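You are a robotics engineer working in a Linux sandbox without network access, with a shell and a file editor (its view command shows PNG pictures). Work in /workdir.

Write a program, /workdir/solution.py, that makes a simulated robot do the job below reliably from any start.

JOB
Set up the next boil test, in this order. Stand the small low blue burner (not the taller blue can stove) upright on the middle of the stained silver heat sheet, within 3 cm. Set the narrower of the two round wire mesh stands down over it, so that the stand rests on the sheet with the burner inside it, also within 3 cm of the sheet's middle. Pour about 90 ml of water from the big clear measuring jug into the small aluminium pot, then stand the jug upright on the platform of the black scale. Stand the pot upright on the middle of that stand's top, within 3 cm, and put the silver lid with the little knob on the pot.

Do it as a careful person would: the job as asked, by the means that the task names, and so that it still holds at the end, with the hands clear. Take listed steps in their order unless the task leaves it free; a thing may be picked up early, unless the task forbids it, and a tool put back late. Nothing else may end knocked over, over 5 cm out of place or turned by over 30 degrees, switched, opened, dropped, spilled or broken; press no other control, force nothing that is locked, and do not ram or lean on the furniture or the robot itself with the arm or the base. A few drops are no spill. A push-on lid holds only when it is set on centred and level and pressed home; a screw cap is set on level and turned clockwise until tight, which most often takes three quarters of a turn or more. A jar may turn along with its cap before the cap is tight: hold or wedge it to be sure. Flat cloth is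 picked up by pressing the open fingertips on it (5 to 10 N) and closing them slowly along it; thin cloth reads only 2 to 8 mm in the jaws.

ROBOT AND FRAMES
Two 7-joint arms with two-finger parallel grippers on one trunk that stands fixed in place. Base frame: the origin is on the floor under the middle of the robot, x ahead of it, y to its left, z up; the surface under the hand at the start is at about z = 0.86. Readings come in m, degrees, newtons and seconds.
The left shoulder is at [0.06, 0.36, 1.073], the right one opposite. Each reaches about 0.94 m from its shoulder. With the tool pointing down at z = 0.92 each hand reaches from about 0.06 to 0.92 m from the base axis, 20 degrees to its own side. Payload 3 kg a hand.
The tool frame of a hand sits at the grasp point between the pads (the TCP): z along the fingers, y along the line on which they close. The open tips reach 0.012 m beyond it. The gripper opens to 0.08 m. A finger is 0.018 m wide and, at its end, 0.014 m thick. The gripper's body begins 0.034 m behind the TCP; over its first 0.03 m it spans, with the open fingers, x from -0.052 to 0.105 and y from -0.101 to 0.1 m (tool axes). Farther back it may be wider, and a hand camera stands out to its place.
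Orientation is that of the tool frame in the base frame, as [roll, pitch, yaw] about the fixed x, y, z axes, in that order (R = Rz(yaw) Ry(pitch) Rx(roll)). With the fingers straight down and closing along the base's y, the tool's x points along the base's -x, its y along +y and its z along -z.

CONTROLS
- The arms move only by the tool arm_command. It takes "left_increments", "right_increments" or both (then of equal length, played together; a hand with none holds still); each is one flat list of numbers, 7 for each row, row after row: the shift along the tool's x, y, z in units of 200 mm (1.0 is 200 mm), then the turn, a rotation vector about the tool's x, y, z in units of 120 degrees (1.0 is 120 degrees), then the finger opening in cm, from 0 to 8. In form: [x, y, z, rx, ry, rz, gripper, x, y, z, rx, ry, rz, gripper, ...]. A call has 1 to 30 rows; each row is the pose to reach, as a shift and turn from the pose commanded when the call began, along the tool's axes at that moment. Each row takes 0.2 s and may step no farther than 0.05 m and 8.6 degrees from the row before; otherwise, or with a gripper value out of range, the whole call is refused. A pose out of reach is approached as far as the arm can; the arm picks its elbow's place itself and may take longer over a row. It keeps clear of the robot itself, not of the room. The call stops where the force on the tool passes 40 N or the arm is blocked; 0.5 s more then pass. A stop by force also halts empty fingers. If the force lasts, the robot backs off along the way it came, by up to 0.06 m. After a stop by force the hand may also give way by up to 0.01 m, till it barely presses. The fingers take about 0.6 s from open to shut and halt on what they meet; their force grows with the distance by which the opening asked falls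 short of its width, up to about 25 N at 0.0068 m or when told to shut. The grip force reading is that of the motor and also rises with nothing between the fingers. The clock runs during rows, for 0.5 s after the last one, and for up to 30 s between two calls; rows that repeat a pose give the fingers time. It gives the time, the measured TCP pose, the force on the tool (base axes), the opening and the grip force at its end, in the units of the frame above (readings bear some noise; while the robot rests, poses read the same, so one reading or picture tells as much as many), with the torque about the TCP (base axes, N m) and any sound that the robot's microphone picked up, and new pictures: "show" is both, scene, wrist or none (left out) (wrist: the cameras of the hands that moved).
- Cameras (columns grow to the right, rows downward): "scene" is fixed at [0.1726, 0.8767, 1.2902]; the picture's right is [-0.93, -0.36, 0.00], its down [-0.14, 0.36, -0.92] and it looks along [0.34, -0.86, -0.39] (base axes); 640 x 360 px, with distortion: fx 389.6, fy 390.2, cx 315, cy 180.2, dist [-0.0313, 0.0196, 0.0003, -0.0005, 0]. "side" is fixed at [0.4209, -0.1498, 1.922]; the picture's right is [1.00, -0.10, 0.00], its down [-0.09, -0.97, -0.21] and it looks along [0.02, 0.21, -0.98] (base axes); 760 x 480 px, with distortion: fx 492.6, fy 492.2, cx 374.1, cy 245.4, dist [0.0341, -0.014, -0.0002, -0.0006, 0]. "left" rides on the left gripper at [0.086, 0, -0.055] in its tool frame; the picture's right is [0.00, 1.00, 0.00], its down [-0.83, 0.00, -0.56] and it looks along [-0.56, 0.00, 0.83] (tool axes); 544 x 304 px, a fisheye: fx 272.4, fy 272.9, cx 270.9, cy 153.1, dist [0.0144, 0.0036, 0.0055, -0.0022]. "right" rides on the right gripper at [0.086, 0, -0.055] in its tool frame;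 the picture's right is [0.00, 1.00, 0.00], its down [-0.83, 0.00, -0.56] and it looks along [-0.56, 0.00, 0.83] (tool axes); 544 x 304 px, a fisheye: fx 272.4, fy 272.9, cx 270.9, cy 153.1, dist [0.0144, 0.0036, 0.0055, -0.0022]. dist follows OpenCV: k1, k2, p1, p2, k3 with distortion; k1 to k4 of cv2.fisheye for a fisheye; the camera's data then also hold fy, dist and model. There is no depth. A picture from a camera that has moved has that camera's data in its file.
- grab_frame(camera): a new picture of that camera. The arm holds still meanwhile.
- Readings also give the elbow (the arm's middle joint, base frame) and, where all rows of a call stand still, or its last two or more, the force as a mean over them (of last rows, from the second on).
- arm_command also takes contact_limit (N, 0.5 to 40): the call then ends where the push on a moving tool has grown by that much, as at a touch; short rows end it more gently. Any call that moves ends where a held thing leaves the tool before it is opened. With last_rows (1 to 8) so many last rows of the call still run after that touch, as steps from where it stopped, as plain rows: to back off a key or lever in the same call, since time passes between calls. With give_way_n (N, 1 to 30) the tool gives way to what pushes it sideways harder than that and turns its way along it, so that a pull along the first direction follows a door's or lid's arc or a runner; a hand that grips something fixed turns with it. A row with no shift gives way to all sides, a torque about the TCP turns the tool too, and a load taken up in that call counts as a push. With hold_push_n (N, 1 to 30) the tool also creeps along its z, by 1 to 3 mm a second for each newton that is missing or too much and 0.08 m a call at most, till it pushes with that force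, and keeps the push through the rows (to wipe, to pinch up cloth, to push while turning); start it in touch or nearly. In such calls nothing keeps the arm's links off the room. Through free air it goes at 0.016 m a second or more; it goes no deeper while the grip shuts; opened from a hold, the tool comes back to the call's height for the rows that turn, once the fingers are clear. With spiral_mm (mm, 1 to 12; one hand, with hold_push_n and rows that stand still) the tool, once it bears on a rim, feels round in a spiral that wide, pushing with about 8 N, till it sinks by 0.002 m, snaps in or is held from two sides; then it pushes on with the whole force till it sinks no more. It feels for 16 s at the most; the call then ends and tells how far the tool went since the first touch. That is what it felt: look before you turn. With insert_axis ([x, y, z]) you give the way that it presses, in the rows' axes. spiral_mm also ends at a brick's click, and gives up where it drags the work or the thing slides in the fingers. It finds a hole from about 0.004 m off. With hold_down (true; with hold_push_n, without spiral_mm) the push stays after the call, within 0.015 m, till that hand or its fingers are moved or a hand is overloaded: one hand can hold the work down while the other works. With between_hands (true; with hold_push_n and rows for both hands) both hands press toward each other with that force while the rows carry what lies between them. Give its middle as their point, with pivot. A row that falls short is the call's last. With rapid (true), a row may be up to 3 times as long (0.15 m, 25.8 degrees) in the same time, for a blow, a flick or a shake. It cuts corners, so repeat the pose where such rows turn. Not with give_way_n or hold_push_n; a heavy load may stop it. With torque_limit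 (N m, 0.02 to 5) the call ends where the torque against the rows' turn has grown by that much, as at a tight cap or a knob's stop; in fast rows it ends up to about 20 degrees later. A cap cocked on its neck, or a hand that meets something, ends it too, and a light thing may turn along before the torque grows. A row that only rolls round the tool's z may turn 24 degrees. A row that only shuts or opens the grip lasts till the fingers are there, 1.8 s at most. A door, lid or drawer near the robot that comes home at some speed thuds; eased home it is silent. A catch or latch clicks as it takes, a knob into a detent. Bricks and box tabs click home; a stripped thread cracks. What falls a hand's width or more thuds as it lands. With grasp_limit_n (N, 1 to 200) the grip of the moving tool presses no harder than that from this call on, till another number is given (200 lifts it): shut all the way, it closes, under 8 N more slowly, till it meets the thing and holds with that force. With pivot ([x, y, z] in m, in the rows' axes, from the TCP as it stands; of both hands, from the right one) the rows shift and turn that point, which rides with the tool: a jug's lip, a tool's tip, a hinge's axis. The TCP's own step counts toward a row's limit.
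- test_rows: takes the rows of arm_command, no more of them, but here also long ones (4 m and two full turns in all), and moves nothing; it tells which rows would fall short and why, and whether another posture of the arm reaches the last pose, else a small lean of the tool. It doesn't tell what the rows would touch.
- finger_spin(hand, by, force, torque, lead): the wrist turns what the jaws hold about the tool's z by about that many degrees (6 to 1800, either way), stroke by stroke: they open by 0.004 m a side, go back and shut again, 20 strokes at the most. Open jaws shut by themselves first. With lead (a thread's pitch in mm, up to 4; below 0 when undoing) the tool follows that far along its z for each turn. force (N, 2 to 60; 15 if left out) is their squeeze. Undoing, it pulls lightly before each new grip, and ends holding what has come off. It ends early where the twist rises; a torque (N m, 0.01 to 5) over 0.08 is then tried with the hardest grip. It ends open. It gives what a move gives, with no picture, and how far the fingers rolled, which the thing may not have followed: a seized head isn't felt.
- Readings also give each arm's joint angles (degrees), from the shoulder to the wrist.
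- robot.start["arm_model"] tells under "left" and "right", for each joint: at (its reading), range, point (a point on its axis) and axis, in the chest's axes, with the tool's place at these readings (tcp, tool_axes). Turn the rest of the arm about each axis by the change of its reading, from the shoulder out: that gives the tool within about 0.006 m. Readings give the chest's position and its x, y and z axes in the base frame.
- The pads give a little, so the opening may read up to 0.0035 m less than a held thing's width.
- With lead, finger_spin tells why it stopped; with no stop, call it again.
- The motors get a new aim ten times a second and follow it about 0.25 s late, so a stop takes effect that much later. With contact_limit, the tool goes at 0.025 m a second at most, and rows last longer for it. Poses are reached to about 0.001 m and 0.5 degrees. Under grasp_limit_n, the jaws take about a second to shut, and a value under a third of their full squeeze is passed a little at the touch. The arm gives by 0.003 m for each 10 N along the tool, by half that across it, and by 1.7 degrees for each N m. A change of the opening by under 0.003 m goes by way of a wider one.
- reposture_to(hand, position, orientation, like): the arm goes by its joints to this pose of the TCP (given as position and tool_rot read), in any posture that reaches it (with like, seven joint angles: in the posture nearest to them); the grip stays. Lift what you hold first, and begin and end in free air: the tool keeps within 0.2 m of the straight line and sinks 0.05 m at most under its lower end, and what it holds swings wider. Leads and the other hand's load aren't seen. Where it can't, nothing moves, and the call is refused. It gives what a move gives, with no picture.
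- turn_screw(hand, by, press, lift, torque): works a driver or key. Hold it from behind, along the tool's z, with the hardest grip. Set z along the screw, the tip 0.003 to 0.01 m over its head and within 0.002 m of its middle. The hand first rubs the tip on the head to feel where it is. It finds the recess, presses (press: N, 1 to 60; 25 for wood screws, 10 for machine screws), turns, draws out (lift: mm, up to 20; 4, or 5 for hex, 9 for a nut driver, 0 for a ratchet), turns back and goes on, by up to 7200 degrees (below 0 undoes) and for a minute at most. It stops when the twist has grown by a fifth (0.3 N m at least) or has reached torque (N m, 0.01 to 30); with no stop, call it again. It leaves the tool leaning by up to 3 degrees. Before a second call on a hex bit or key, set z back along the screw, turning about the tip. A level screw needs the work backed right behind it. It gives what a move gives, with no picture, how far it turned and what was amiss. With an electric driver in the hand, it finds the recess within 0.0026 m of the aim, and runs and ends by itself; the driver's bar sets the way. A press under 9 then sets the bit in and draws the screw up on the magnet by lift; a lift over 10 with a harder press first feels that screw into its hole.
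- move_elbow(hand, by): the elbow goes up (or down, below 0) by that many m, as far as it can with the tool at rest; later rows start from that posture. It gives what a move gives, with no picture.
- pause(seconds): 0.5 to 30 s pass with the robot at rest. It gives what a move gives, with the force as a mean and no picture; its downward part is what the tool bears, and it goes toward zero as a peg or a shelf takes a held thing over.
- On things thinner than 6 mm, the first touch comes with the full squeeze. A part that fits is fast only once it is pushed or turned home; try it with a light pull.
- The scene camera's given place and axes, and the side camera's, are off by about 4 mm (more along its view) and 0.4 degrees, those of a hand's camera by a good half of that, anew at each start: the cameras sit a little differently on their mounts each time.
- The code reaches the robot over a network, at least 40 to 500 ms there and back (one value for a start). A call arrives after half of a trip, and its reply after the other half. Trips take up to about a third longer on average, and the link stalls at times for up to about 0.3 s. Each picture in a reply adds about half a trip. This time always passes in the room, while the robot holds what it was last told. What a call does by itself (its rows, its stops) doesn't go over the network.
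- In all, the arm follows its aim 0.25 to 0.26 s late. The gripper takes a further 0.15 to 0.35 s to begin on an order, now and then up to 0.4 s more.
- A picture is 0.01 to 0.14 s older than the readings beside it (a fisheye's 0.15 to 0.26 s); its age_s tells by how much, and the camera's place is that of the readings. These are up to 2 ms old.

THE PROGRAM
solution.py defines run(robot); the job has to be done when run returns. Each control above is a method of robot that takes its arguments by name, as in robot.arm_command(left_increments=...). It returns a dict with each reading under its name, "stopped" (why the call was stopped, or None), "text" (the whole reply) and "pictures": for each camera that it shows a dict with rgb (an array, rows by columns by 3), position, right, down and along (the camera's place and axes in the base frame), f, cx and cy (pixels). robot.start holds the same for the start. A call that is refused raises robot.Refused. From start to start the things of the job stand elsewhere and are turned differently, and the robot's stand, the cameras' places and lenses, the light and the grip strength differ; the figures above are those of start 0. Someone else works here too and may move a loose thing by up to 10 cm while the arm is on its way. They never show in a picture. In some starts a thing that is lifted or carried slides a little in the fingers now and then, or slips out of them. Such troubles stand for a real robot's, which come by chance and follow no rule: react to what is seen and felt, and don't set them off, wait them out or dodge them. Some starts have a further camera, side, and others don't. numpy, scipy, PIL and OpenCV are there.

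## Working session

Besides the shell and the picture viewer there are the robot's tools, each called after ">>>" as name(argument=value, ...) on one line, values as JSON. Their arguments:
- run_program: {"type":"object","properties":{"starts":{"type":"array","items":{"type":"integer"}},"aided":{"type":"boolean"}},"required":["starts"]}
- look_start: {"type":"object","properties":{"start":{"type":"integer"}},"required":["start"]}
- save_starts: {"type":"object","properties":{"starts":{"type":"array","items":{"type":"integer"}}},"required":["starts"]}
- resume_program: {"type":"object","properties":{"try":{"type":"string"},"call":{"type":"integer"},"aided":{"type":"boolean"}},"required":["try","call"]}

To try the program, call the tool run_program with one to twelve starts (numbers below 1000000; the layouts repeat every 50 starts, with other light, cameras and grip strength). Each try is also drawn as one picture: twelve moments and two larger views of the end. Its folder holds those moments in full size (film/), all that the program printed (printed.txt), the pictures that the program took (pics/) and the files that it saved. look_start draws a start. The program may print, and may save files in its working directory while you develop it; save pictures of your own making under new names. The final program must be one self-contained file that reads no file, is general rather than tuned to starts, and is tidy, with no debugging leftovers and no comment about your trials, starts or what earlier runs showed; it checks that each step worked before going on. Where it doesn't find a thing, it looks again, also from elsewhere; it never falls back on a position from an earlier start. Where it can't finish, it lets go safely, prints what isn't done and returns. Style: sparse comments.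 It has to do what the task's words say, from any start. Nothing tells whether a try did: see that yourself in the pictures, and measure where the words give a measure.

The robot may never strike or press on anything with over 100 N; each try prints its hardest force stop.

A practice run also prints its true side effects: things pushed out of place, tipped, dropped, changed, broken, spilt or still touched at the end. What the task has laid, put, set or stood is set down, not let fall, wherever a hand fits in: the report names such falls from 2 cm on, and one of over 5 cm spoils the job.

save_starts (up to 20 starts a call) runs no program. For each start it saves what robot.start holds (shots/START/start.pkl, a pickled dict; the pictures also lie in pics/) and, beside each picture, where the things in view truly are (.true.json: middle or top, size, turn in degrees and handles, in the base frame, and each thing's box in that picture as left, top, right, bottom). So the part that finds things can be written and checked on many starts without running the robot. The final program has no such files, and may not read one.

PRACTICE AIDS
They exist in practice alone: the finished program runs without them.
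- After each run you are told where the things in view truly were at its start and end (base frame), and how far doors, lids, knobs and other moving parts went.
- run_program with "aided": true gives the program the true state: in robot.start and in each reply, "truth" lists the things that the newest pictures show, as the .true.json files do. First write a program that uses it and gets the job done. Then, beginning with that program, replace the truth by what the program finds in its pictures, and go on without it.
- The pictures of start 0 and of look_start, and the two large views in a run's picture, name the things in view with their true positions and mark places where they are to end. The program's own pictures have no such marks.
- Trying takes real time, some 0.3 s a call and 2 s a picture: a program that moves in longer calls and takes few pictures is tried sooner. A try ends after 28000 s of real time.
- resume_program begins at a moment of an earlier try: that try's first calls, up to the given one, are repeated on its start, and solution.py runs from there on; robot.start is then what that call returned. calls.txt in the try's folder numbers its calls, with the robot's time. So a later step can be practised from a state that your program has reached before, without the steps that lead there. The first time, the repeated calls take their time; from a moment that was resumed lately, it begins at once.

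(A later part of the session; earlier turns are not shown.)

```bash
cd /workdir; ls; ls dev runs; wc -l dev/*.py | tail -40; cat dev/mk.sh; cat dev/core.py
```

```text
dev
m.png
m2.png
pics
runs
shots
solution.py
start0
t2.py
tab.py
dev:
aid.py
base.py
col.py
core.py
e1.py
e2.py
e3.py
e4.py
e5.py
e6.py
e7.py
e8.py
eyes.py
fit.py
geo.py
job.py
lib.py
ls.py
mk.sh
mont.py
mounts.pkl
old
t1.py
t10.py
t11.py
t12.py
t13.py
t14.py
t2.py
t3.py
t4.py
t5.py
t6.py
t7.py
t8.py
t9.py
view.py
w1.py
w2.py

runs:
003_start0
004_start0
005_start0
006_start0
007_start0
008_start2
009_start0
010_start0
011_start0
011_start1
011_start2
012_start1
013_start14
013_start15
013_start21
013_start22
013_start23
013_start34
013_start35
013_start38
014_start0
014_start1
015_start22
015_start24
015_start26
015_start35
   78 dev/aid.py
   59 dev/base.py
   32 dev/col.py
  259 dev/core.py
   23 dev/e1.py
   14 dev/e2.py
   33 dev/e3.py
   34 dev/e4.py
    8 dev/e5.py
   33 dev/e6.py
   52 dev/e7.py
   16 dev/e8.py
   80 dev/eyes.py
  166 dev/fit.py
   46 dev/geo.py
  468 dev/job.py
   47 dev/lib.py
    3 dev/ls.py
   16 dev/mont.py
   21 dev/t1.py
   22 dev/t10.py
   29 dev/t11.py
   16 dev/t12.py
   30 dev/t13.py
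   15 dev/t14.py
   22 dev/t2.py
   17 dev/t3.py
   20 dev/t4.py
   14 dev/t5.py
   19 dev/t6.py
   10 dev/t7.py
   19 dev/t8.py
   12 dev/t9.py
  121 dev/view.py
   10 dev/w1.py
   24 dev/w2.py
 1888 total
#!/bin/bash
cd /workdir/dev
cat core.py view.py fit.py eyes.py job.py "$@" > ../solution.py
python3 -c "import sys; sys.path.insert(0,'/workdir'); import solution" && python3 -m pyflakes ../solution.py 2>/dev/null | head; wc -l ../solution.py
"""Sets up the boil test: burner, mesh stand, 90 ml of water, jug on the scale, pot and lid."""
from copy import copy
from dataclasses import dataclass, field, replace

import cv2
import numpy as np
from scipy.optimize import least_squares
from scipy.spatial.transform import Rotation

TABLE = 0.86
SHEET = TABLE + 0.002
PLATFORM = TABLE + 0.018
UP = np.array([0.0, 0.0, 1.0])
SHOULDERS = {'left': np.array([0.06, 0.36]), 'right': np.array([0.06, -0.36])}


    """A step did not go as planned and has to be thought over."""


class Trouble(Exception):
    """The job cannot go on."""


# Geometry

def norm(v):
    return np.linalg.norm(v, axis=-1)


def apart(a, b):
    return norm(a[..., :2] - b[..., :2])


def heading(degrees):
    a = np.radians(degrees)
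    return np.stack([np.cos(a), np.sin(a), 0 * a], -1)


def azimuth(v):
    return np.degrees(np.arctan2(v[..., 1], v[..., 0]))


def wrap(degrees, period=360):
    return (degrees + period / 2) % period - period / 2


def turn(axis, degrees):
    return Rotation.from_rotvec(np.asarray(axis, float) * degrees, degrees=True).as_matrix()


def angle(R, S):
    return np.degrees(Rotation.from_matrix(R.T @ S).magnitude())


def down(yaw, pitch=0):
    """Tool axes with the fingers down, swung toward the heading yaw by pitch."""
    return turn(UP, yaw) @ turn([0, 1, 0], -pitch) @ np.diag([-1.0, 1.0, -1.0])


def at(point, z):
    return np.array([point[0], point[1], z])


def ring(r, z, count=24):
    return r * heading(np.arange(count) * 360 / count) + z * UP


# Upright cylinders that cover each thing: (distance from its axis along its heading, radius, height)
COLUMNS = {
    'burner': [(0, 0.025, 0.022)],
    'lid': [(0, 0.034, 0.021)],
    'pot': [(0, 0.034, 0.059), (0.042, 0.009, 0.050)],
    'stand': [(-0.0075, 0.028, 0.037), (0.0075, 0.028, 0.037)],
    'jug': [(0, 0.060, 0.145), (0.085, 0.020, 0.145), (-0.060, 0.014, 0.145)],
    'scale': [(0, 0.085, 0.0), (-0.047, 0.085, 0.0)],
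}


@dataclass
class Thing:
    name: str
    base: np.ndarray
    yaw: float = 0.0
    lean: np.ndarray = field(default_factory=lambda: np.zeros(2))

    @property
    def pose(self):
        return np.array([*self.base, self.yaw, *self.lean])

    @property
    def axes(self):
        return turn([*self.lean, 0], 1) @ turn(UP, self.yaw)

    @property
    def top(self):
        return self.base + COLUMNS[self.name][0][2] * UP

    def columns(self):
        return [(self.base + out * heading(self.yaw), r, h) for out, r, h in COLUMNS[self.name]]

    def outline(self):
        local = [[out, 0, 0] + ring(r, z) for out, r, h in COLUMNS[self.name] for z in (0, h)]
        return self.base + np.concatenate(local) @ self.axes.T


def posed(name, pose):
    return Thing(name, pose[:3], pose[3], pose[4:])


def hand_points(opening):
    """Points on the fingers, body, camera and wrist in the tool frame."""
    half = opening / 2
    finger = [(half, 0.012), (half + 0.014, 0.012), (half + 0.024, -0.015)]
    points = [(x, s * y, z) for x in (-0.009, 0.009) for s in (-1, 1) for y, z in finger]
    points += [(x, y, -0.034) for x in (-0.024, 0.024) for y in np.linspace(-0.102, 0.102, 9)]
    points += [(x, y, -0.045) for x in (-0.053, 0.07, 0.11) for y in (-0.018, 0.018)]
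    return np.concatenate([points, ring(0.06, -0.09, 8)])


def clearance(points, things, margin=0.0):
    """Least gap between points (last two axes) and things that are widened by margin."""
    gap = np.ones(points.shape[:-2])
    for thing in things:
        for foot, r, h in thing.columns():
            each = np.maximum(apart(points, foot) - r - margin, points[..., 2] - foot[2] - h)
            gap = np.minimum(gap, each.min(-1))
    return gap


def headroom(points, things, gap, margin=0.0):
    """How far points (last two axes) have to rise to pass over the things by gap."""
    rise = np.full(points.shape[:-2], -1.0)
    for thing in things:
        for foot, r, h in thing.columns():
            each = np.where(apart(points, foot) < r + gap + margin, foot[2] + h + gap - points[..., 2], -1)
            rise = np.maximum(rise, each.max(-1))
    return rise


# The arms

@dataclass
class Load:
    """A held thing: its base and axes in the tool frame."""
    name: str
    offset: np.ndarray
    axes: np.ndarray


class Arm:
    """One arm, moved by poses in the base frame."""

    def __init__(self, robot, side):
        self.robot, self.side = robot, side
        self.reading = robot.start
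        self.opening = 0.08
        self.load = None
        self.p, self.R = self.measured()
        self.yaw = self.reachable_yaw(azimuth(-self.R[:, 0]), self.p)

    def read(self, name):
        return np.array(self.reading[f'{self.side}_{name}'])

    def measured(self):
        return self.read('position'), Rotation.from_euler('xyz', self.read('tool_rot'), degrees=True).as_matrix()

    def bearing(self, point):
        return azimuth(point[..., :2] - SHOULDERS[self.side])

    def wrist_angle(self, yaw, point):
        """Last joint's angle from the middle of its range, with the fingers down."""
        return (yaw - self.bearing(point)) * (1 if self.side == 'left' else -1) + 45

    def reachable_yaw(self, yaw, point):
        return min((wrap(yaw) + k for k in (-360, 0, 360)), key=lambda a: abs(self.wrist_angle(a, point)))

    def take(self, thing):
        here, axes = self.measured()
        self.load = Load(thing.name, axes.T @ (thing.base - here), axes.T @ thing.axes)

    def carried(self):
        here, axes = self.measured()
        own = axes @ self.load.axes
        lean = np.degrees(np.arcsin([-own[1, 2], own[0, 2]]))
        return Thing(self.load.name, here + axes @ self.load.offset, azimuth(own[:, 0]), lean)

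    def level(self, yaw):
        """Tool axes at this yaw that hold the load upright."""
        up = down(yaw) @ self.load.axes[:, 2]
        return Rotation.align_vectors([UP], [up])[0].as_matrix() @ down(yaw)

    def rows(self, poses):
        rows = []
        for p, R in poses:
            spin = Rotation.from_matrix(self.R.T @ R).as_rotvec(degrees=True)
            rows += [*(self.R.T @ (p - self.p) / 0.2), *(spin / 120), 100 * self.opening]
        return {f'{self.side}_increments': [float(v) for v in rows]}

    def follow(self, poses, **options):
        """Runs through the poses and returns why it stopped short, or None."""
        for first in range(0, len(poses), 30):
            part = poses[first:first + 30]
            self.reading = self.robot.arm_command(**self.rows(part), **options)
            self.p, self.R = part[-1]
            here, axes = self.measured()
            stopped = self.reading['stopped']
            if not stopped and (norm(here - self.p) > 0.012 or angle(axes, self.R) > 4):
                stopped = 'fell short'
            if stopped:
                self.p, self.R = here, axes
                return stopped
        return None

    def attempt(self, p=None, R=None, yaw=None, step=0.035, swing=7.0, **options):
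        """Straight move that eases in and out; with yaw, the wrist turns to it the way that its range allows."""
        p = self.p if p is None else np.asarray(p, float)
        spin = 0.0 if yaw is None else yaw - self.yaw
        if R is None:
            R = self.R if yaw is None else down(yaw)
        rest = Rotation.from_matrix(self.R.T @ turn(UP, -spin) @ R).as_rotvec(degrees=True)
        rows = max(norm(p - self.p) / step, (abs(spin) + norm(rest)) / swing)
        count = np.arange(1, int(rows) + 4)
        speed = np.minimum(1, np.minimum(count, count[::-1]) / 3)
        while speed.sum() < rows:
            speed = np.insert(speed, len(speed) // 2, 1.0)
        shares = np.cumsum(speed) / speed.sum()
        poses = [(self.p + (p - self.p) * s, turn(UP, spin * s) @ self.R @ turn(rest, s)) for s in shares]
        stopped = self.follow(poses, **options)
        if stopped:
            spin *= shares[np.argmin([angle(S, self.R) + 1e3 * norm(q - self.p) for q, S in poses])]
        self.yaw += spin
        return stopped

    def move(self, *args, **options):
        stopped = self.attempt(*args, **options)
        if stopped:
            raise Again(f'the {self.side} arm stopped: {stopped}')

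    def settle(self, p, R=None, yaw=None):
        """Creeps to the pose until the measured one agrees."""
        R = self.R if R is None else R
        self.move(p, R, yaw, step=0.01, swing=4)
        for _ in range(2):
            here, axes = self.measured()
            if apart(here, p) < 0.0006 and angle(axes, R) < 0.6:
                break
            self.move(self.p + 0.6 * (p - here), R @ axes.T @ self.R, step=0.01)

    def fingers(self, opening, force=200):
        self.opening = opening
        self.follow([(self.p, self.R)] * 6, grasp_limit_n=force)

    def pause(self, seconds):
        self.reading = self.robot.pause(seconds=seconds)

    def weigh(self, seconds):
        self.pause(seconds)
        return -self.read('mean force')[2]
```

```bash
cd /workdir; cat dev/job.py
```

```text
# The job

@dataclass
class Grip:
    """Where the fingers take a thing, how wide it is there, and their opening and squeeze."""
    height: float
    width: float
    opening: float
    force: float
    out: float = 0.0

    def spot(self, thing):
        return thing.base + self.out * heading(thing.yaw) + self.height * UP


GRIPS = {
    'burner': Grip(0.017, 0.048, 0.072, 20),
    'stand': Grip(0.036, 0.055, 0.070, 10),
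    'pot': Grip(0.042, 0.062, 0.080, 20),
    'lid': Grip(0.023, 0.014, 0.040, 15),
    'jug': Grip(0.116, 0.048, 0.072, 200, out=0.079),
}
HOVER = 0.065
YAWS = np.arange(-240, 130, 5.0)
JUG_LIP = np.array([-0.0725, 0.0, 0.145])
JUG_SKIN = np.concatenate([[JUG_LIP], ring(0.018, 0), ring(0.035, 0),
                           *(ring(0.051 + 0.06 * z, z) for z in np.linspace(0, 0.145, 15))])
WATER = 90.0
ONSET = 56.8
ML_PER_DEGREE = 22.0
NEWTONS_PER_ML = 0.00981


def aim(target, distance, yaw, pitch):
    """The hand's pose that has its camera look at the target."""
    camera = np.array([0.086, 0, -0.055]) + distance * np.array([-0.56, 0, 0.83])
    return target - down(yaw, pitch) @ camera, yaw, pitch


class Job:
    def __init__(self, robot):
        self.robot = robot
        self.left, self.right = Arm(robot, 'left'), Arm(robot, 'right')
        self.eyes = Eyes(robot)
        self.things, self.origins, self.missing = {}, {}, set()
        self.overview = []
        self.water, self.onset, self.full_weight, self.last_tilt = 0.0, ONSET, None, None
        self.poured = self.checked = False

    @property
    def middle(self):
        return self.eyes.sheet.base

    def others(self, *names):
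        return [t for t in self.things.values() if t.name not in names]

    # Moving about

    def travel(self, arm, p, yaw, pitch=0, gap=0.015):
        """Goes to a pose; a load stays as low as the things on the way allow, an empty hand keeps well above them."""
        points, step, margin = hand_points(arm.read('opening')), 0.035, 0.0
        if arm.load:
            here, axes = arm.measured()
            points, step = np.concatenate([points, (arm.carried().outline() - here) @ axes]), 0.02
        elif apart(p, arm.p) > 0.1:
            margin = 0.08
        shares = np.linspace(0, 1, 50)
        now = -np.degrees(np.arcsin(arm.R[2, 0]))
        sweep = np.array([points @ down(arm.yaw + (yaw - arm.yaw) * s, now + (pitch - now) * s).T
                          + arm.p + (p - arm.p) * s for s in shares])
        rise = headroom(sweep, self.others(), gap, margin)
        if rise.max() > 0:
            z = np.max(rise + arm.p[2] + (p[2] - arm.p[2]) * shares)
            if z > arm.p[2]:
                arm.move(at(arm.p, z), step=step)
            arm.move(at(p, max(z, p[2])), down(yaw, pitch), yaw, step=step)
            if z <= p[2]:
                return
        arm.move(p, down(yaw, pitch), yaw, step=step)

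    def park(self, arm):
        p = np.array([0.36, 0.42 if arm is self.left else -0.42, 1.16])
        if norm(arm.p - p) > 0.02:
            self.travel(arm, p, 0)

    def use(self, arm, name=None):
        """Gets the other arm out of the way and frees the hands of all but the named thing."""
        other = self.right if arm is self.left else self.left
        self.put_back(other)
        self.park(other)
        if arm.load and arm.load.name != name:
            self.put_back(arm)

    def room(self, name, spots, yaws, opening):
        """Rates the left hand's yaws at each grip spot by the room round the hand and its wrist's travel."""
        points = np.array([hand_points(opening) @ down(yaw).T for yaw in yaws])
        gaps = clearance(points + spots[:, None, None], self.others(name))
        wrist = abs(self.left.wrist_angle(yaws, spots[:, None]))
        return np.where(wrist < 150, np.minimum(gaps, 0.02) - 2e-5 * wrist, -1)

    def roomy_yaw(self, name, base, near, yaws=YAWS, opening=None):
        grip = GRIPS[name]
        rating = self.room(name, base[None] + grip.height * UP, yaws, opening or grip.opening)[0]
        return yaws[np.argmax(rating - 4e-5 * abs(yaws - near))]

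    def free_spots(self, name):
        """Empty, level places in front of the sheet's middle, and how well the left hand gets at them."""
        x, y = np.meshgrid(np.arange(-0.34, -0.05, 0.015), np.arange(-0.36, 0.25, 0.015))
        spots = self.middle + np.stack([x, y, 0 * x], -1).reshape(-1, 3)
        spots[:, 2] = self.eyes.surface(spots)
        reach = apart(spots, SHOULDERS['left'])
        spots = spots[(reach > 0.36) & (reach < 0.72) & (apart(spots, self.middle) > 0.13)]
        spots = spots[(self.eyes.inset(spots) > 0.038) | self.eyes.bare(self.overview, spots)]
        gaps = clearance(spots[:, None], self.others(name))
        spots, gaps = spots[gaps > 0.06], gaps[gaps > 0.06]
        if not len(spots):
            raise Trouble(f'there is no room for the {name}')
        room = self.room(name, spots + GRIPS[name].height * UP, YAWS[::3], GRIPS[name].opening)
        return spots, np.percentile(room, 80, axis=1) + 0.3 * np.minimum(gaps, 0.10)

    # Looking

    def look(self, arm, name=None):
        """Takes a picture, measures the named thing in it and notes others that have been moved."""
        view = self.eyes.view(arm)
        if arm.load and arm.load.name not in ('stand', 'jug'):
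            view = view.without(arm.carried().outline())
        for thing in self.others('scale', name):
            stacked = any(apart(thing.base, t.base) < 0.02 for t in self.others(thing.name))
            if not stacked and view.shows(thing.outline()) > 0.9 and norm(view.origin - thing.base) < 0.35:
                if not self.eyes.confirm([view], thing):
                    self.note(self.seek_nearby(view, thing, 1.2) or thing)
        if name is None:
            return None
        thing = self.things[name]
        if name == 'stand' and 'burner' in self.things:
            view = view.without(self.things['burner'].outline())
        seen = self.eyes.confirm([view], thing) or self.seek_nearby(view, thing, 1.0)
        if seen is None:
            self.missing.add(name)
            raise Again(f'the {name} is not where it was')
        return self.note(seen)

    def seek_nearby(self, view, thing, strict):
        seen = self.eyes.seek([view], thing.name, thing.base[:2] + [[-0.13], [0.13]], thing.yaw, strict)
        return seen if seen and view.shows(seen.outline()) > 0.6 else None

    def vantages(self, arm, name):
        side = 1 if arm is self.left else -1
        if name in self.things:
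            base = self.things[name].base
            for swing in (0, -70 * side):
                yield aim(base, 0.33, arm.bearing(base) + swing, -15)
        for x, y, yaw in ((0.36, 0.22, 0), (0.48, 0.10, 0), (0.42, 0.40, -30), (0.55, 0.25, -70)):
            yield np.array([x, side * y, 1.17]), side * yaw, -12

    def search(self, name):
        arm = self.right if name in ('jug', 'scale') else self.left
        self.use(arm)
        views = []
        for vantage in self.vantages(arm, name):
            self.travel(arm, *vantage)
            views.append(self.eyes.view(arm))
            seen = self.eyes.seek(views[-2:], name) if len(views) > 1 else None
            if seen:
                self.note(seen)
                return
        raise Trouble(f'the {name} cannot be found')

    def note(self, thing):
        if thing.name == 'sheet':
            self.eyes.sheet = thing
        else:
            self.things[thing.name] = thing
        self.missing.discard(thing.name)
        return thing

    def spot(self, views, name):
        seen = self.eyes.seek(views, name)
        if seen:
            self.note(seen)
        else:
            self.search(name)

    def survey(self):
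        left, right, eyes = self.left, self.right, self.eyes
        right.move([0.36, -0.17, 1.2], down(0, -6), 0)
        left.move([0.35, 0.25, 1.17], down(0, -6), 0)
        lefts, rights = ([eyes.view(arm), eyes.view(Arm(self.robot, arm.side), self.robot.start['pictures'][arm.side])]
                         for arm in (left, right))
        self.spot(lefts + rights, 'sheet')
        self.spot(rights, 'scale')
        self.spot(lefts[:1] + rights, 'jug')
        self.park(left)
        for pose in (aim(self.things['scale'].base + [0, 0.05, 0], 0.3, 60, -10),
                     aim(self.things['jug'].base, 0.36, 0, -28)):
            self.travel(right, *pose)
            rights.append(eyes.view(right))
        self.park(right)
        for pose in (aim(self.middle, 0.27, 0, -8), aim(self.middle, 0.25, -80, -8)):
            self.travel(left, *pose)
            lefts.append(eyes.view(left))
        for views in (lefts, rights):
            calibrate(views, eyes.surface)
        self.overview = lefts + rights
        for views, thing in ((lefts, eyes.sheet), (rights, self.things['scale']), (rights, self.things['jug'])):
            self.note(eyes.confirm(views, thing) or thing)
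        for views, name in ((lefts[2:], 'pot'), (lefts[2:], 'stand'), (lefts[:2] + rights[:1], 'burner'),
                            (lefts[:2] + rights[:1], 'lid')):
            self.spot(views, name)

    # Picking up and setting down

    def grasp_yaw(self, arm, thing, near):
        if thing.name == 'jug':
            usual, mirrored = (arm.reachable_yaw(thing.yaw + s, thing.base) for s in (-90, 90))
            return usual if abs(arm.wrist_angle(usual, GRIPS['jug'].spot(thing))) < 145 else mirrored
        yaws = YAWS
        if thing.name == 'stand':
            yaws = wrap(thing.yaw) + np.array([-360, -180, 0, 180])
        elif thing.name == 'pot':
            yaws = yaws[abs(wrap(yaws - thing.yaw, 180)) < 40]
        return self.roomy_yaw(thing.name, thing.base, near, yaws)

    def hold(self, arm, name, near=None):
        """Picks the thing up, with the hand's yaw near the given one if there is a choice."""
        self.use(arm, name)
        if arm.load:
            return
        grip, thing = GRIPS[name], self.things[name]
        yaw = self.grasp_yaw(arm, thing, arm.bearing(thing.base) if near is None else near)
        arm.opening = grip.opening
        self.travel(arm, grip.spot(thing) + HOVER * UP, yaw)
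        for doubt, above in ((0.015, 0.04), (0.003, 0.035)):
            seen = self.look(arm, name)
            spin = wrap(seen.yaw - thing.yaw, 180 if name == 'stand' else 360)
            if apart(seen.base, thing.base) > doubt or abs(spin) > 15:
                raise Again(f'the {name} has moved')
            thing, yaw = seen, yaw + spin * (name in ('stand', 'jug'))
            arm.settle(grip.spot(thing) + above * UP, down(yaw), yaw)
        start = arm.p
        if not arm.attempt(start - above * UP, step=0.006, contact_limit=4):
            arm.fingers(0, grip.force)
            if abs(arm.read('opening') - grip.width) < 0.005:
                arm.take(thing)
                self.origins[name] = self.things.pop(name), yaw
                arm.move(arm.p + 0.015 * UP, step=0.006)
                return self.regard_load(arm)
            arm.fingers(grip.opening)
        arm.move(start + 0.02 * UP, step=0.012)
        raise Again(f'the fingers missed the {name}')

    def has_lost_load(self, arm):
        """Tells whether the load has left the fingers, and if so marks it as missing."""
        if not arm.load or arm.read('opening') > 0.004:
            return False
        thing = arm.carried()
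        self.things[thing.name] = Thing(thing.name, at(thing.base, TABLE), thing.yaw)
        self.missing.add(thing.name)
        arm.load = None
        arm.attempt(arm.p + HOVER * UP, step=0.015)
        return True

    def regard_load(self, arm):
        """Measures how the load hangs in the hand."""
        view = self.eyes.view(arm)
        name = arm.load.name
        if self.has_lost_load(arm):
            raise Again(f'the {name} slipped out')
        seen = self.eyes.held(view, arm.carried())
        if seen:
            arm.take(seen)

    def set_down(self, arm, base, yaw, above=0.01, opening=None):
        """Lowers the load till it stands with its base at the given point, and lets go."""
        name = arm.load.name
        self.travel(arm, base - down(yaw) @ arm.load.offset + (above + 0.005) * UP, yaw, gap=0.01)
        for _ in range(3):
            self.regard_load(arm)
            R = arm.level(yaw)
            arm.settle(base - R @ arm.load.offset + above * UP, R)
            start = arm.p
            touched = arm.attempt(start - (above + 0.015) * UP, step=0.003, contact_limit=2)
            if touched and arm.carried().base[2] < base[2] + (0.009 if name == 'jug' else 0.004):
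                break
            arm.move(start + 0.005 * UP, step=0.006)
        else:
            raise Again(f'the {name} does not come to rest')
        self.things[name] = Thing(name, base, arm.carried().yaw)
        arm.load = None
        arm.fingers(opening or GRIPS[name].opening)
        arm.move(arm.p + HOVER * UP, down(yaw), step=0.012)
        self.look(arm, name)

    def put_back(self, arm):
        if arm.load:
            thing, yaw = self.origins[arm.load.name]
            self.set_down(arm, thing.base, yaw)

    def peek(self, arm, name, yaw, beyond, aside=0.0):
        """Brings the load above the named thing, but out of the camera's way, and measures where that stands."""
        thing = self.things[name]
        inward = min((heading(yaw + s) for s in (-90, 90)), key=lambda way: way[0])
        base = thing.top + 0.02 * UP + beyond * heading(yaw) + aside * inward
        self.travel(arm, base - down(yaw) @ arm.load.offset, yaw)
        seen = self.look(arm, name)
        if apart(seen.base, thing.base) > 0.005:
            raise Again(f'the {name} has moved')
        return seen

    # The steps

    def move_aside(self, name):
        arm = self.left
        self.hold(arm, name)
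        spots, rating = self.free_spots(name)
        rating -= 0.05 * apart(spots, arm.p)
        if name == 'pot':
            rating += self.pouring_room(spots, 0.01)
        spot = spots[np.argmax(rating)]
        self.set_down(arm, spot, self.roomy_yaw(name, spot, arm.yaw))

    def pouring_room(self, spots, slack):
        """Rates places for the pot; far below zero where the jug cannot pour into it."""
        fits = ((apart(spots, SHOULDERS['right']) < 0.70 - 2 * slack) & (apart(spots, self.middle) > 0.115 + slack)
                & (spots[..., 0] < self.middle[0] - 0.05 - slack) & (spots[..., 2] < TABLE + 0.01))
        tail = spots - 0.13 * heading(self.right.bearing(spots) - 110)
        return np.where(fits, 0.2 * np.minimum(apart(tail, self.middle), 0.11), -10)

    def place_burner(self):
        arm = self.left
        away = at(self.middle - self.things['stand'].base, 0)
        if norm(away) < 0.048:
            return self.move_aside('stand')
        spot = self.middle + away / norm(away) * np.clip(0.066 - norm(away), 0, 0.014)
        yaw = self.roomy_yaw('burner', spot, -30, opening=0.06)
        self.hold(arm, 'burner', yaw)
        self.travel(arm, spot - 0.02 * heading(yaw) + 0.07 * UP, yaw)
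        self.look(arm)
        if clearance(spot[None], self.others()) < 0.03:
            raise Again('the middle of the sheet is not free')
        self.set_down(arm, spot, yaw, opening=0.06)

    def place_stand(self):
        arm = self.left
        self.hold(arm, 'stand')
        self.set_down(arm, self.peek(arm, 'burner', arm.yaw, 0.035).base, arm.yaw, above=0.03)

    def pour_path(self, way, yaw, tilts):
        """Poses that tip the jug toward the heading way, its lip over the pot and as low as is safe."""
        arm, load = self.right, self.right.load
        axes = np.array([turn(heading(way + 90), tilt) @ arm.level(yaw) for tilt in tilts])
        lips = at(self.things['pot'].base, 0) + np.interp(tilts, [0, 50], [0.10, -0.008])[:, None] * heading(way)
        places = lips - axes @ (load.offset + load.axes @ JUG_LIP)
        skin = places[:, None] + (load.offset + JUG_SKIN @ load.axes.T) @ axes.transpose(0, 2, 1)
        heights = np.maximum(headroom(skin, self.others(), 0.017), TABLE + 0.028 - skin[..., 2].min(1))
        heights = np.max(heights - 0.004 * abs(tilts - tilts[:, None]), 1)
        return list(zip(places + heights[:, None] * UP, axes))

    def tip(self, way, yaw, start, end):
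        """Tips the jug briskly to just short of the tilt start, slowly on to end, and rights it again."""
        arm = self.right
        slow = start - 2.5
        tilts = np.concatenate([np.linspace(0, slow - 3, 27), np.linspace(slow - 2, slow, 3),
                                np.linspace(slow, end, int((end - slow) / 0.2) + 1)])
        path = self.pour_path(way, yaw, tilts)
        arm.move(*path[0], step=0.02)
        self.last_tilt = end
        stopped = arm.follow(path[:30]) or arm.follow(path[30:] + path[-1:] * 10)
        back = path[np.argmin([angle(R, arm.R) for _, R in path])::-1]
        if arm.follow(back[:-30:5] + back[-30:]) or stopped:
            self.last_tilt = None
            raise Again('the pour was cut short')

    def gauge(self):
        """Weighs the jug to learn how much has left it; the nearer the mark, the longer."""
        arm = self.right
        if self.full_weight is None:
            self.full_weight = np.mean([arm.weigh(30) for _ in range(3)])
            return
        weights = [arm.weigh(30)]
        if self.full_weight - weights[0] > 0.4 * WATER * NEWTONS_PER_ML:
            weights.append(arm.weigh(30))
        if arm.read('opening') < 0.004:
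            raise Again('the jug slipped out')
        self.water = max(self.full_weight - np.mean(weights), 0) / NEWTONS_PER_ML
        self.eyes.models['jug'] = jug_model(self.water)
        if self.last_tilt is not None:
            self.onset = self.last_tilt - self.water / ML_PER_DEGREE

    def pour(self):
        """One careful splash; the next one is measured out from what this one gave."""
        arm = self.right
        self.hold(arm, 'jug')
        pot = self.things['pot']
        way = arm.bearing(pot.base) - 110
        yaw = arm.reachable_yaw(way + 180 - (arm.carried().yaw - arm.yaw), pot.base)
        self.travel(arm, pot.base + 0.215 * UP - 0.06 * heading(yaw) + 0.012 * heading(way), yaw)
        self.gauge()
        self.regard_load(arm)
        if apart(self.look(arm, 'pot').base, pot.base) > 0.006:
            raise Again('the pot has moved')
        self.poured = self.water > WATER - 7
        if not self.poured:
            goal = WATER if self.water > 0.3 * WATER else 0.55 * WATER
            self.tip(way, yaw, self.onset + self.water / ML_PER_DEGREE, self.onset + goal / ML_PER_DEGREE)

    def place_jug(self):
        arm, scale = self.right, self.things['scale']
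        self.hold(arm, 'jug')
        yaws = YAWS + 120
        yaws = yaws[abs(arm.wrist_angle(yaws, scale.base)) < 130]
        self.set_down(arm, scale.base, yaws[np.argmin(abs(yaws - arm.yaw))])

    def place_pot(self):
        arm = self.left
        self.hold(arm, 'pot')
        yaw = self.roomy_yaw('pot', self.middle + 0.037 * UP, arm.yaw)
        self.set_down(arm, self.peek(arm, 'stand', yaw, 0.02, 0.07).top, yaw)

    def place_lid(self):
        arm = self.left
        self.hold(arm, 'lid')
        yaw = np.clip(arm.yaw, -60, 30)
        self.set_down(arm, self.peek(arm, 'pot', yaw, 0.03, 0.03).base + 0.057 * UP, yaw)

    def stands(self, name, place, within):
        thing = self.things.get(name)
        return thing is not None and apart(thing.base, place) < within and abs(thing.base[2] - place[2]) < 0.006

    def to_do(self):
        """What is left of the job, in order."""
        burner, stand, pot = (self.things.get(name) or self.origins[name][0] for name in ('burner', 'stand', 'pot'))
        steps = [
            ('moving the pot aside', lambda: self.move_aside('pot'),
             self.poured or ('pot' in self.things and self.pouring_room(pot.base, 0) > -1)),
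            ('the burner on the sheet', self.place_burner, self.stands('burner', self.middle, 0.022)),
            ('the stand over the burner', self.place_stand,
             self.stands('stand', burner.base, 0.012) and self.stands('stand', self.middle, 0.026)),
            ('the water in the pot', self.pour, self.poured),
            ('the jug on the scale', self.place_jug, self.stands('jug', self.things['scale'].base, 0.012)),
            ('the pot on the stand', self.place_pot, self.stands('pot', stand.top, 0.006)),
            ('the lid on the pot', self.place_lid, self.stands('lid', pot.top, 0.004))]
        return [(label, step) for label, step, done in steps if not done]

    def work(self):
        self.survey()
        setbacks = 0
        while self.missing or self.to_do():
            try:
                if self.missing:
                    self.search(min(self.missing))
                else:
                    self.to_do()[0][1]()
            except Again as reason:
                self.setback(reason)
                setbacks += 1
                if setbacks > 8:
                    raise Trouble(reason)
        for arm in (self.left, self.right):
            self.park(arm)

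    def setback(self, reason):
        for arm in (self.left, self.right):
            arm.pause(1)
            self.has_lost_load(arm)
```

```bash
cd /workdir; cat dev/aid.py; grep -E "tip|gauge|weigh" runs/015_start*/dbg.txt | cut -c1-260
```

```text
import pickle, time, traceback, sys
NAMES = {'burner': 'small blue burner', 'stand': 'small mesh pot stand', 'pot': 'aluminium pot', 'lid': 'aluminium pot lid', 'jug': 'water jug', 'scale': 'scale platform', 'sheet': 'aluminium heat sheet'}
T0 = time.time(); LOG = []; CALLS = []; NOW = [0.0]; DBG = []; TRUTH = {}; FRESH = set(); JOB = []
np.set_printoptions(precision=1, suppress=True, linewidth=200)
def debug(*a):
    DBG.append('%.0f/%.0f ' % (NOW[0], time.time() - T0) + ' '.join(str(x) for x in a))
def true_pose(T, name):
    t = T[NAMES[name]]
    if name == 'scale': return np.array([*t['top'], t['yaw'] + 90, 0, 0])
    if name == 'sheet': return np.array([t['centre'][0] + 0.001, t['centre'][1] + 0.0055, SHEET, t['yaw'] + 90, 0, 0])
    hh = {'burner': 0.011, 'lid': 0.0105, 'pot': 0.0293, 'stand': 0.0183, 'jug': 0.0723}[name]
    b = at(t['centre'], t['centre'][2] - hh); yaw = t['yaw']
    if name == 'jug': b = b - 0.0145 * heading(yaw)
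    if name == 'pot': b = b - 0.0051 * heading(yaw + 90) - 0.0018 * heading(yaw); yaw += 125
    return np.array([*b, yaw, 0, 0])
def err(t):
    if NAMES[t.name] not in TRUTH: return f'at {t.base * 1000} {t.yaw:.0f}'
    e = t.pose - true_pose(TRUTH, t.name)
    return f"err {e[:3] * 1000}" + (f" {wrap(e[3], 180 if t.name == 'stand' else 360):.0f}d" if t.name not in ('burner', 'lid') else '') + f" tilt {TRUTH[NAMES[t.name]].get('tilt')}" + ('' if NAMES[t.name] in FRESH else ' STALE')
class Spy:
    def __init__(s, robot): s._r = robot; s.start = robot.start; s.Refused = robot.Refused
    def __getattr__(s, k):
        f = getattr(s._r, k)
        def g(**kw):
            rep = f(**kw)
            if 'time' in rep: NOW[0] = rep['time']
            CALLS.append((k, kw, {a: b for a, b in rep.items() if a != 'pictures'}))
            if rep.get('stopped') and 'as much as was asked' not in rep['stopped']: debug('STOP', rep['stopped'])
            if 'out of reach' in rep.get('text', '') and k != 'test_rows': debug('REACH', rep['text'][:200].replace('\n', ' '))
            if 'sound' in rep.get('text', ''): debug('SOUND', [l for l in rep['text'].split('\n') if 'sound' in l])
            if k == 'grab_frame' and rep.get('truth'):
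                now = {t['name']: t for t in rep['truth']}; FRESH.clear(); FRESH.update(now)
                mine = [NAMES[a.load.name] for a in (JOB[0].left, JOB[0].right) if a.load]
                for n, t in now.items():
                    if n in TRUTH and 'centre' in t and norm(np.subtract(t['centre'], TRUTH[n]['centre'])[:2]) > 0.003 and n not in mine:
                        debug('   MOVED', n, TRUTH[n]['centre'], '->', t['centre'], t['yaw'], t.get('tilt'))
                TRUTH.update(now)
            return rep
        return g
def hook(cls, name, before=None, after=None):
    f = getattr(cls, name)
    def g(self, *a, **k):
        if before: before(self, *a, **k)
        r = f(self, *a, **k)
        if after: after(r, self, *a, **k)
        return r
    setattr(cls, name, g)
def on_view(v, eyes, arm, picture=None):
    f = sys._getframe(2); tag = f.f_code.co_name + '<' + f.f_back.f_code.co_name + '<' + f.f_back.f_back.f_code.co_name
    J = JOB[0]
    LOG.append(dict(tag=tag, cam=arm.side, pic=v.picture, state={k: x for k, x in arm.reading.items() if k not in ('pictures', 'text', 'truth')}, truth=dict(TRUTH), now=list(FRESH), t=NOW[0],
                    load=arm.load and (arm.load.name, arm.carried().pose), things={n: t.pose for n, t in J.things.items()}, water=J.water))
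    debug('pic', len(LOG) - 1, tag)
hook(Eyes, 'view', after=on_view)
hook(Eyes, 'fit', after=lambda r, e, views, t, sp: debug('  fit', t.name, f'{r[1]:.2f}', 'shift', (r[0].base - t.base) * 1000, err(r[0]) if not (t.name in HANDLES) else err(r[0]), r[0].lean if sp[4] else ''))
hook(Eyes, 'orient', after=lambda r, e, views, t: t.name in HANDLES and abs(wrap(r.yaw - t.yaw)) > 3 and debug('  orient', t.name, f'{t.yaw:.0f}->{r.yaw:.0f}', err(r)))
hook(Eyes, 'seek', before=lambda e, views, n, *a: debug('  seek', n))
hook(Job, 'gauge', after=lambda r, j: debug('gauge', round(j.water, 1)))
hook(Arm, 'weigh', after=lambda r, a, s: debug('weigh', s, r))
hook(Arm, 'fingers', after=lambda r, a, o, *f: debug('fingers', o, a.read('opening'), a.load and err(a.carried())))
hook(Job, 'setback', before=lambda j, reason: debug('SETBACK', reason))
hook(Job, 'tip', before=lambda j, *a: debug('tip', np.array(a), 'water', round(j.water, 1), 'onset', round(j.onset, 2)))
for _n in ('survey', 'search', 'move_aside', 'place_burner', 'place_stand', 'pour', 'place_jug', 'place_pot', 'place_lid'):
    hook(Job, _n, before=lambda j, *a, _n=_n: debug('==', _n, *a))
hook(Job, 'set_down', before=lambda j, arm, base, yaw, **k: debug('set_down', arm.load.name, base * 1000, round(yaw)))
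_run = globals().get('run')
def run(robot):
    robot = Spy(robot); TRUTH.update({t['name']: t for t in robot.start.get('truth') or []})
    hook(Job, '__init__', after=lambda r, j, rb: JOB.append(j))
    try:
        _run(robot) if _run else Job(robot).work()
    except Exception:
        debug(traceback.format_exc()); print(traceback.format_exc()[-150:])
    debug('end', 'water', round(JOB[0].water, 1), 'setbacks', [d.split(' ', 2)[2][:60] for d in DBG if 'SETBACK' in d])
    pickle.dump((LOG, {s: (c.mount, c.wood) for s, c in JOB[0].eyes.cameras.items()}), open('log.pkl', 'wb')); pickle.dump(CALLS, open('calls.pkl', 'wb')); open('dbg.txt', 'w').write('\n'.join(DBG) + '\n')
    print(DBG[-1])
runs/015_start22/dbg.txt:267/510 weigh 30 4.53
runs/015_start22/dbg.txt:297/545 weigh 30 4.52
runs/015_start22/dbg.txt:328/582 weigh 30 4.45
runs/015_start22/dbg.txt:328/582 gauge 0.0
runs/015_start22/dbg.txt:331/590 tip [-75.2  14.8  56.8  59. ] water 0.0 onset 56.8
runs/015_start22/dbg.txt:389/804 weigh 30 4.2
runs/015_start22/dbg.txt:389/804 gauge 30.6
runs/015_start22/dbg.txt:392/817 tip [-75.2  14.4  59.   61.8] water 30.6 onset 57.66
runs/015_start22/dbg.txt:451/973 weigh 30 3.64
runs/015_start22/dbg.txt:482/1007 weigh 30 3.61
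runs/015_start22/dbg.txt:482/1007 gauge 89.2
runs/015_start24/dbg.txt:234/458 weigh 30 4.48
runs/015_start24/dbg.txt:265/512 weigh 30 4.49
runs/015_start24/dbg.txt:296/546 weigh 30 4.5
runs/015_start24/dbg.txt:296/546 gauge 0.0
runs/015_start24/dbg.txt:298/554 tip [-70.5 199.5  56.8  59. ] water 0.0 onset 56.8
runs/015_start24/dbg.txt:356/743 weigh 30 4.25
runs/015_start24/dbg.txt:356/743 gauge 24.5
runs/015_start24/dbg.txt:359/753 tip [-70.6 199.4  59.   60.2] water 24.5 onset 57.94
runs/015_start24/dbg.txt:414/915 weigh 30 4.01
runs/015_start24/dbg.txt:445/962 weigh 30 4.01
runs/015_start24/dbg.txt:445/962 gauge 48.9
runs/015_start24/dbg.txt:448/970 tip [-70.6 199.5  60.2  62.1] water 48.9 onset 57.96
runs/015_start24/dbg.txt:505/1123 weigh 30 3.72
runs/015_start24/dbg.txt:536/1186 weigh 30 3.73
runs/015_start24/dbg.txt:536/1186 gauge 78.0
runs/015_start24/dbg.txt:539/1197 tip [-70.6 199.5  62.1  62.6] water 78.0 onset 58.51
runs/015_start24/dbg.txt:594/1362 weigh 30 3.53
runs/015_start24/dbg.txt:625/1394 weigh 30 3.47
runs/015_start24/dbg.txt:625/1394 gauge 100.9
runs/015_start35/dbg.txt:246/472 weigh 30 4.52
runs/015_start35/dbg.txt:277/519 weigh 30 4.52
runs/015_start35/dbg.txt:307/552 weigh 30 4.5
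runs/015_start35/dbg.txt:307/552 gauge 0.0
runs/015_start35/dbg.txt:310/560 tip [-82.1   7.6  56.8  59. ] water 0.0 onset 56.8
runs/015_start35/dbg.txt:367/687 weigh 30 4.56
runs/015_start35/dbg.txt:367/687 gauge 0.0
runs/015_start35/dbg.txt:370/701 tip [-82.    7.9  59.   61.3] water 0.0 onset 59.05
runs/015_start35/dbg.txt:428/890 weigh 30 4.21
runs/015_start35/dbg.txt:428/890 gauge 30.9
runs/015_start35/dbg.txt:430/898 tip [-82.    8.1  61.3  64. ] water 30.9 onset 59.89
runs/015_start35/dbg.txt:488/1045 weigh 30 3.28
runs/015_start35/dbg.txt:519/1087 weigh 30 3.27
runs/015_start35/dbg.txt:519/1087 gauge 126.2
```

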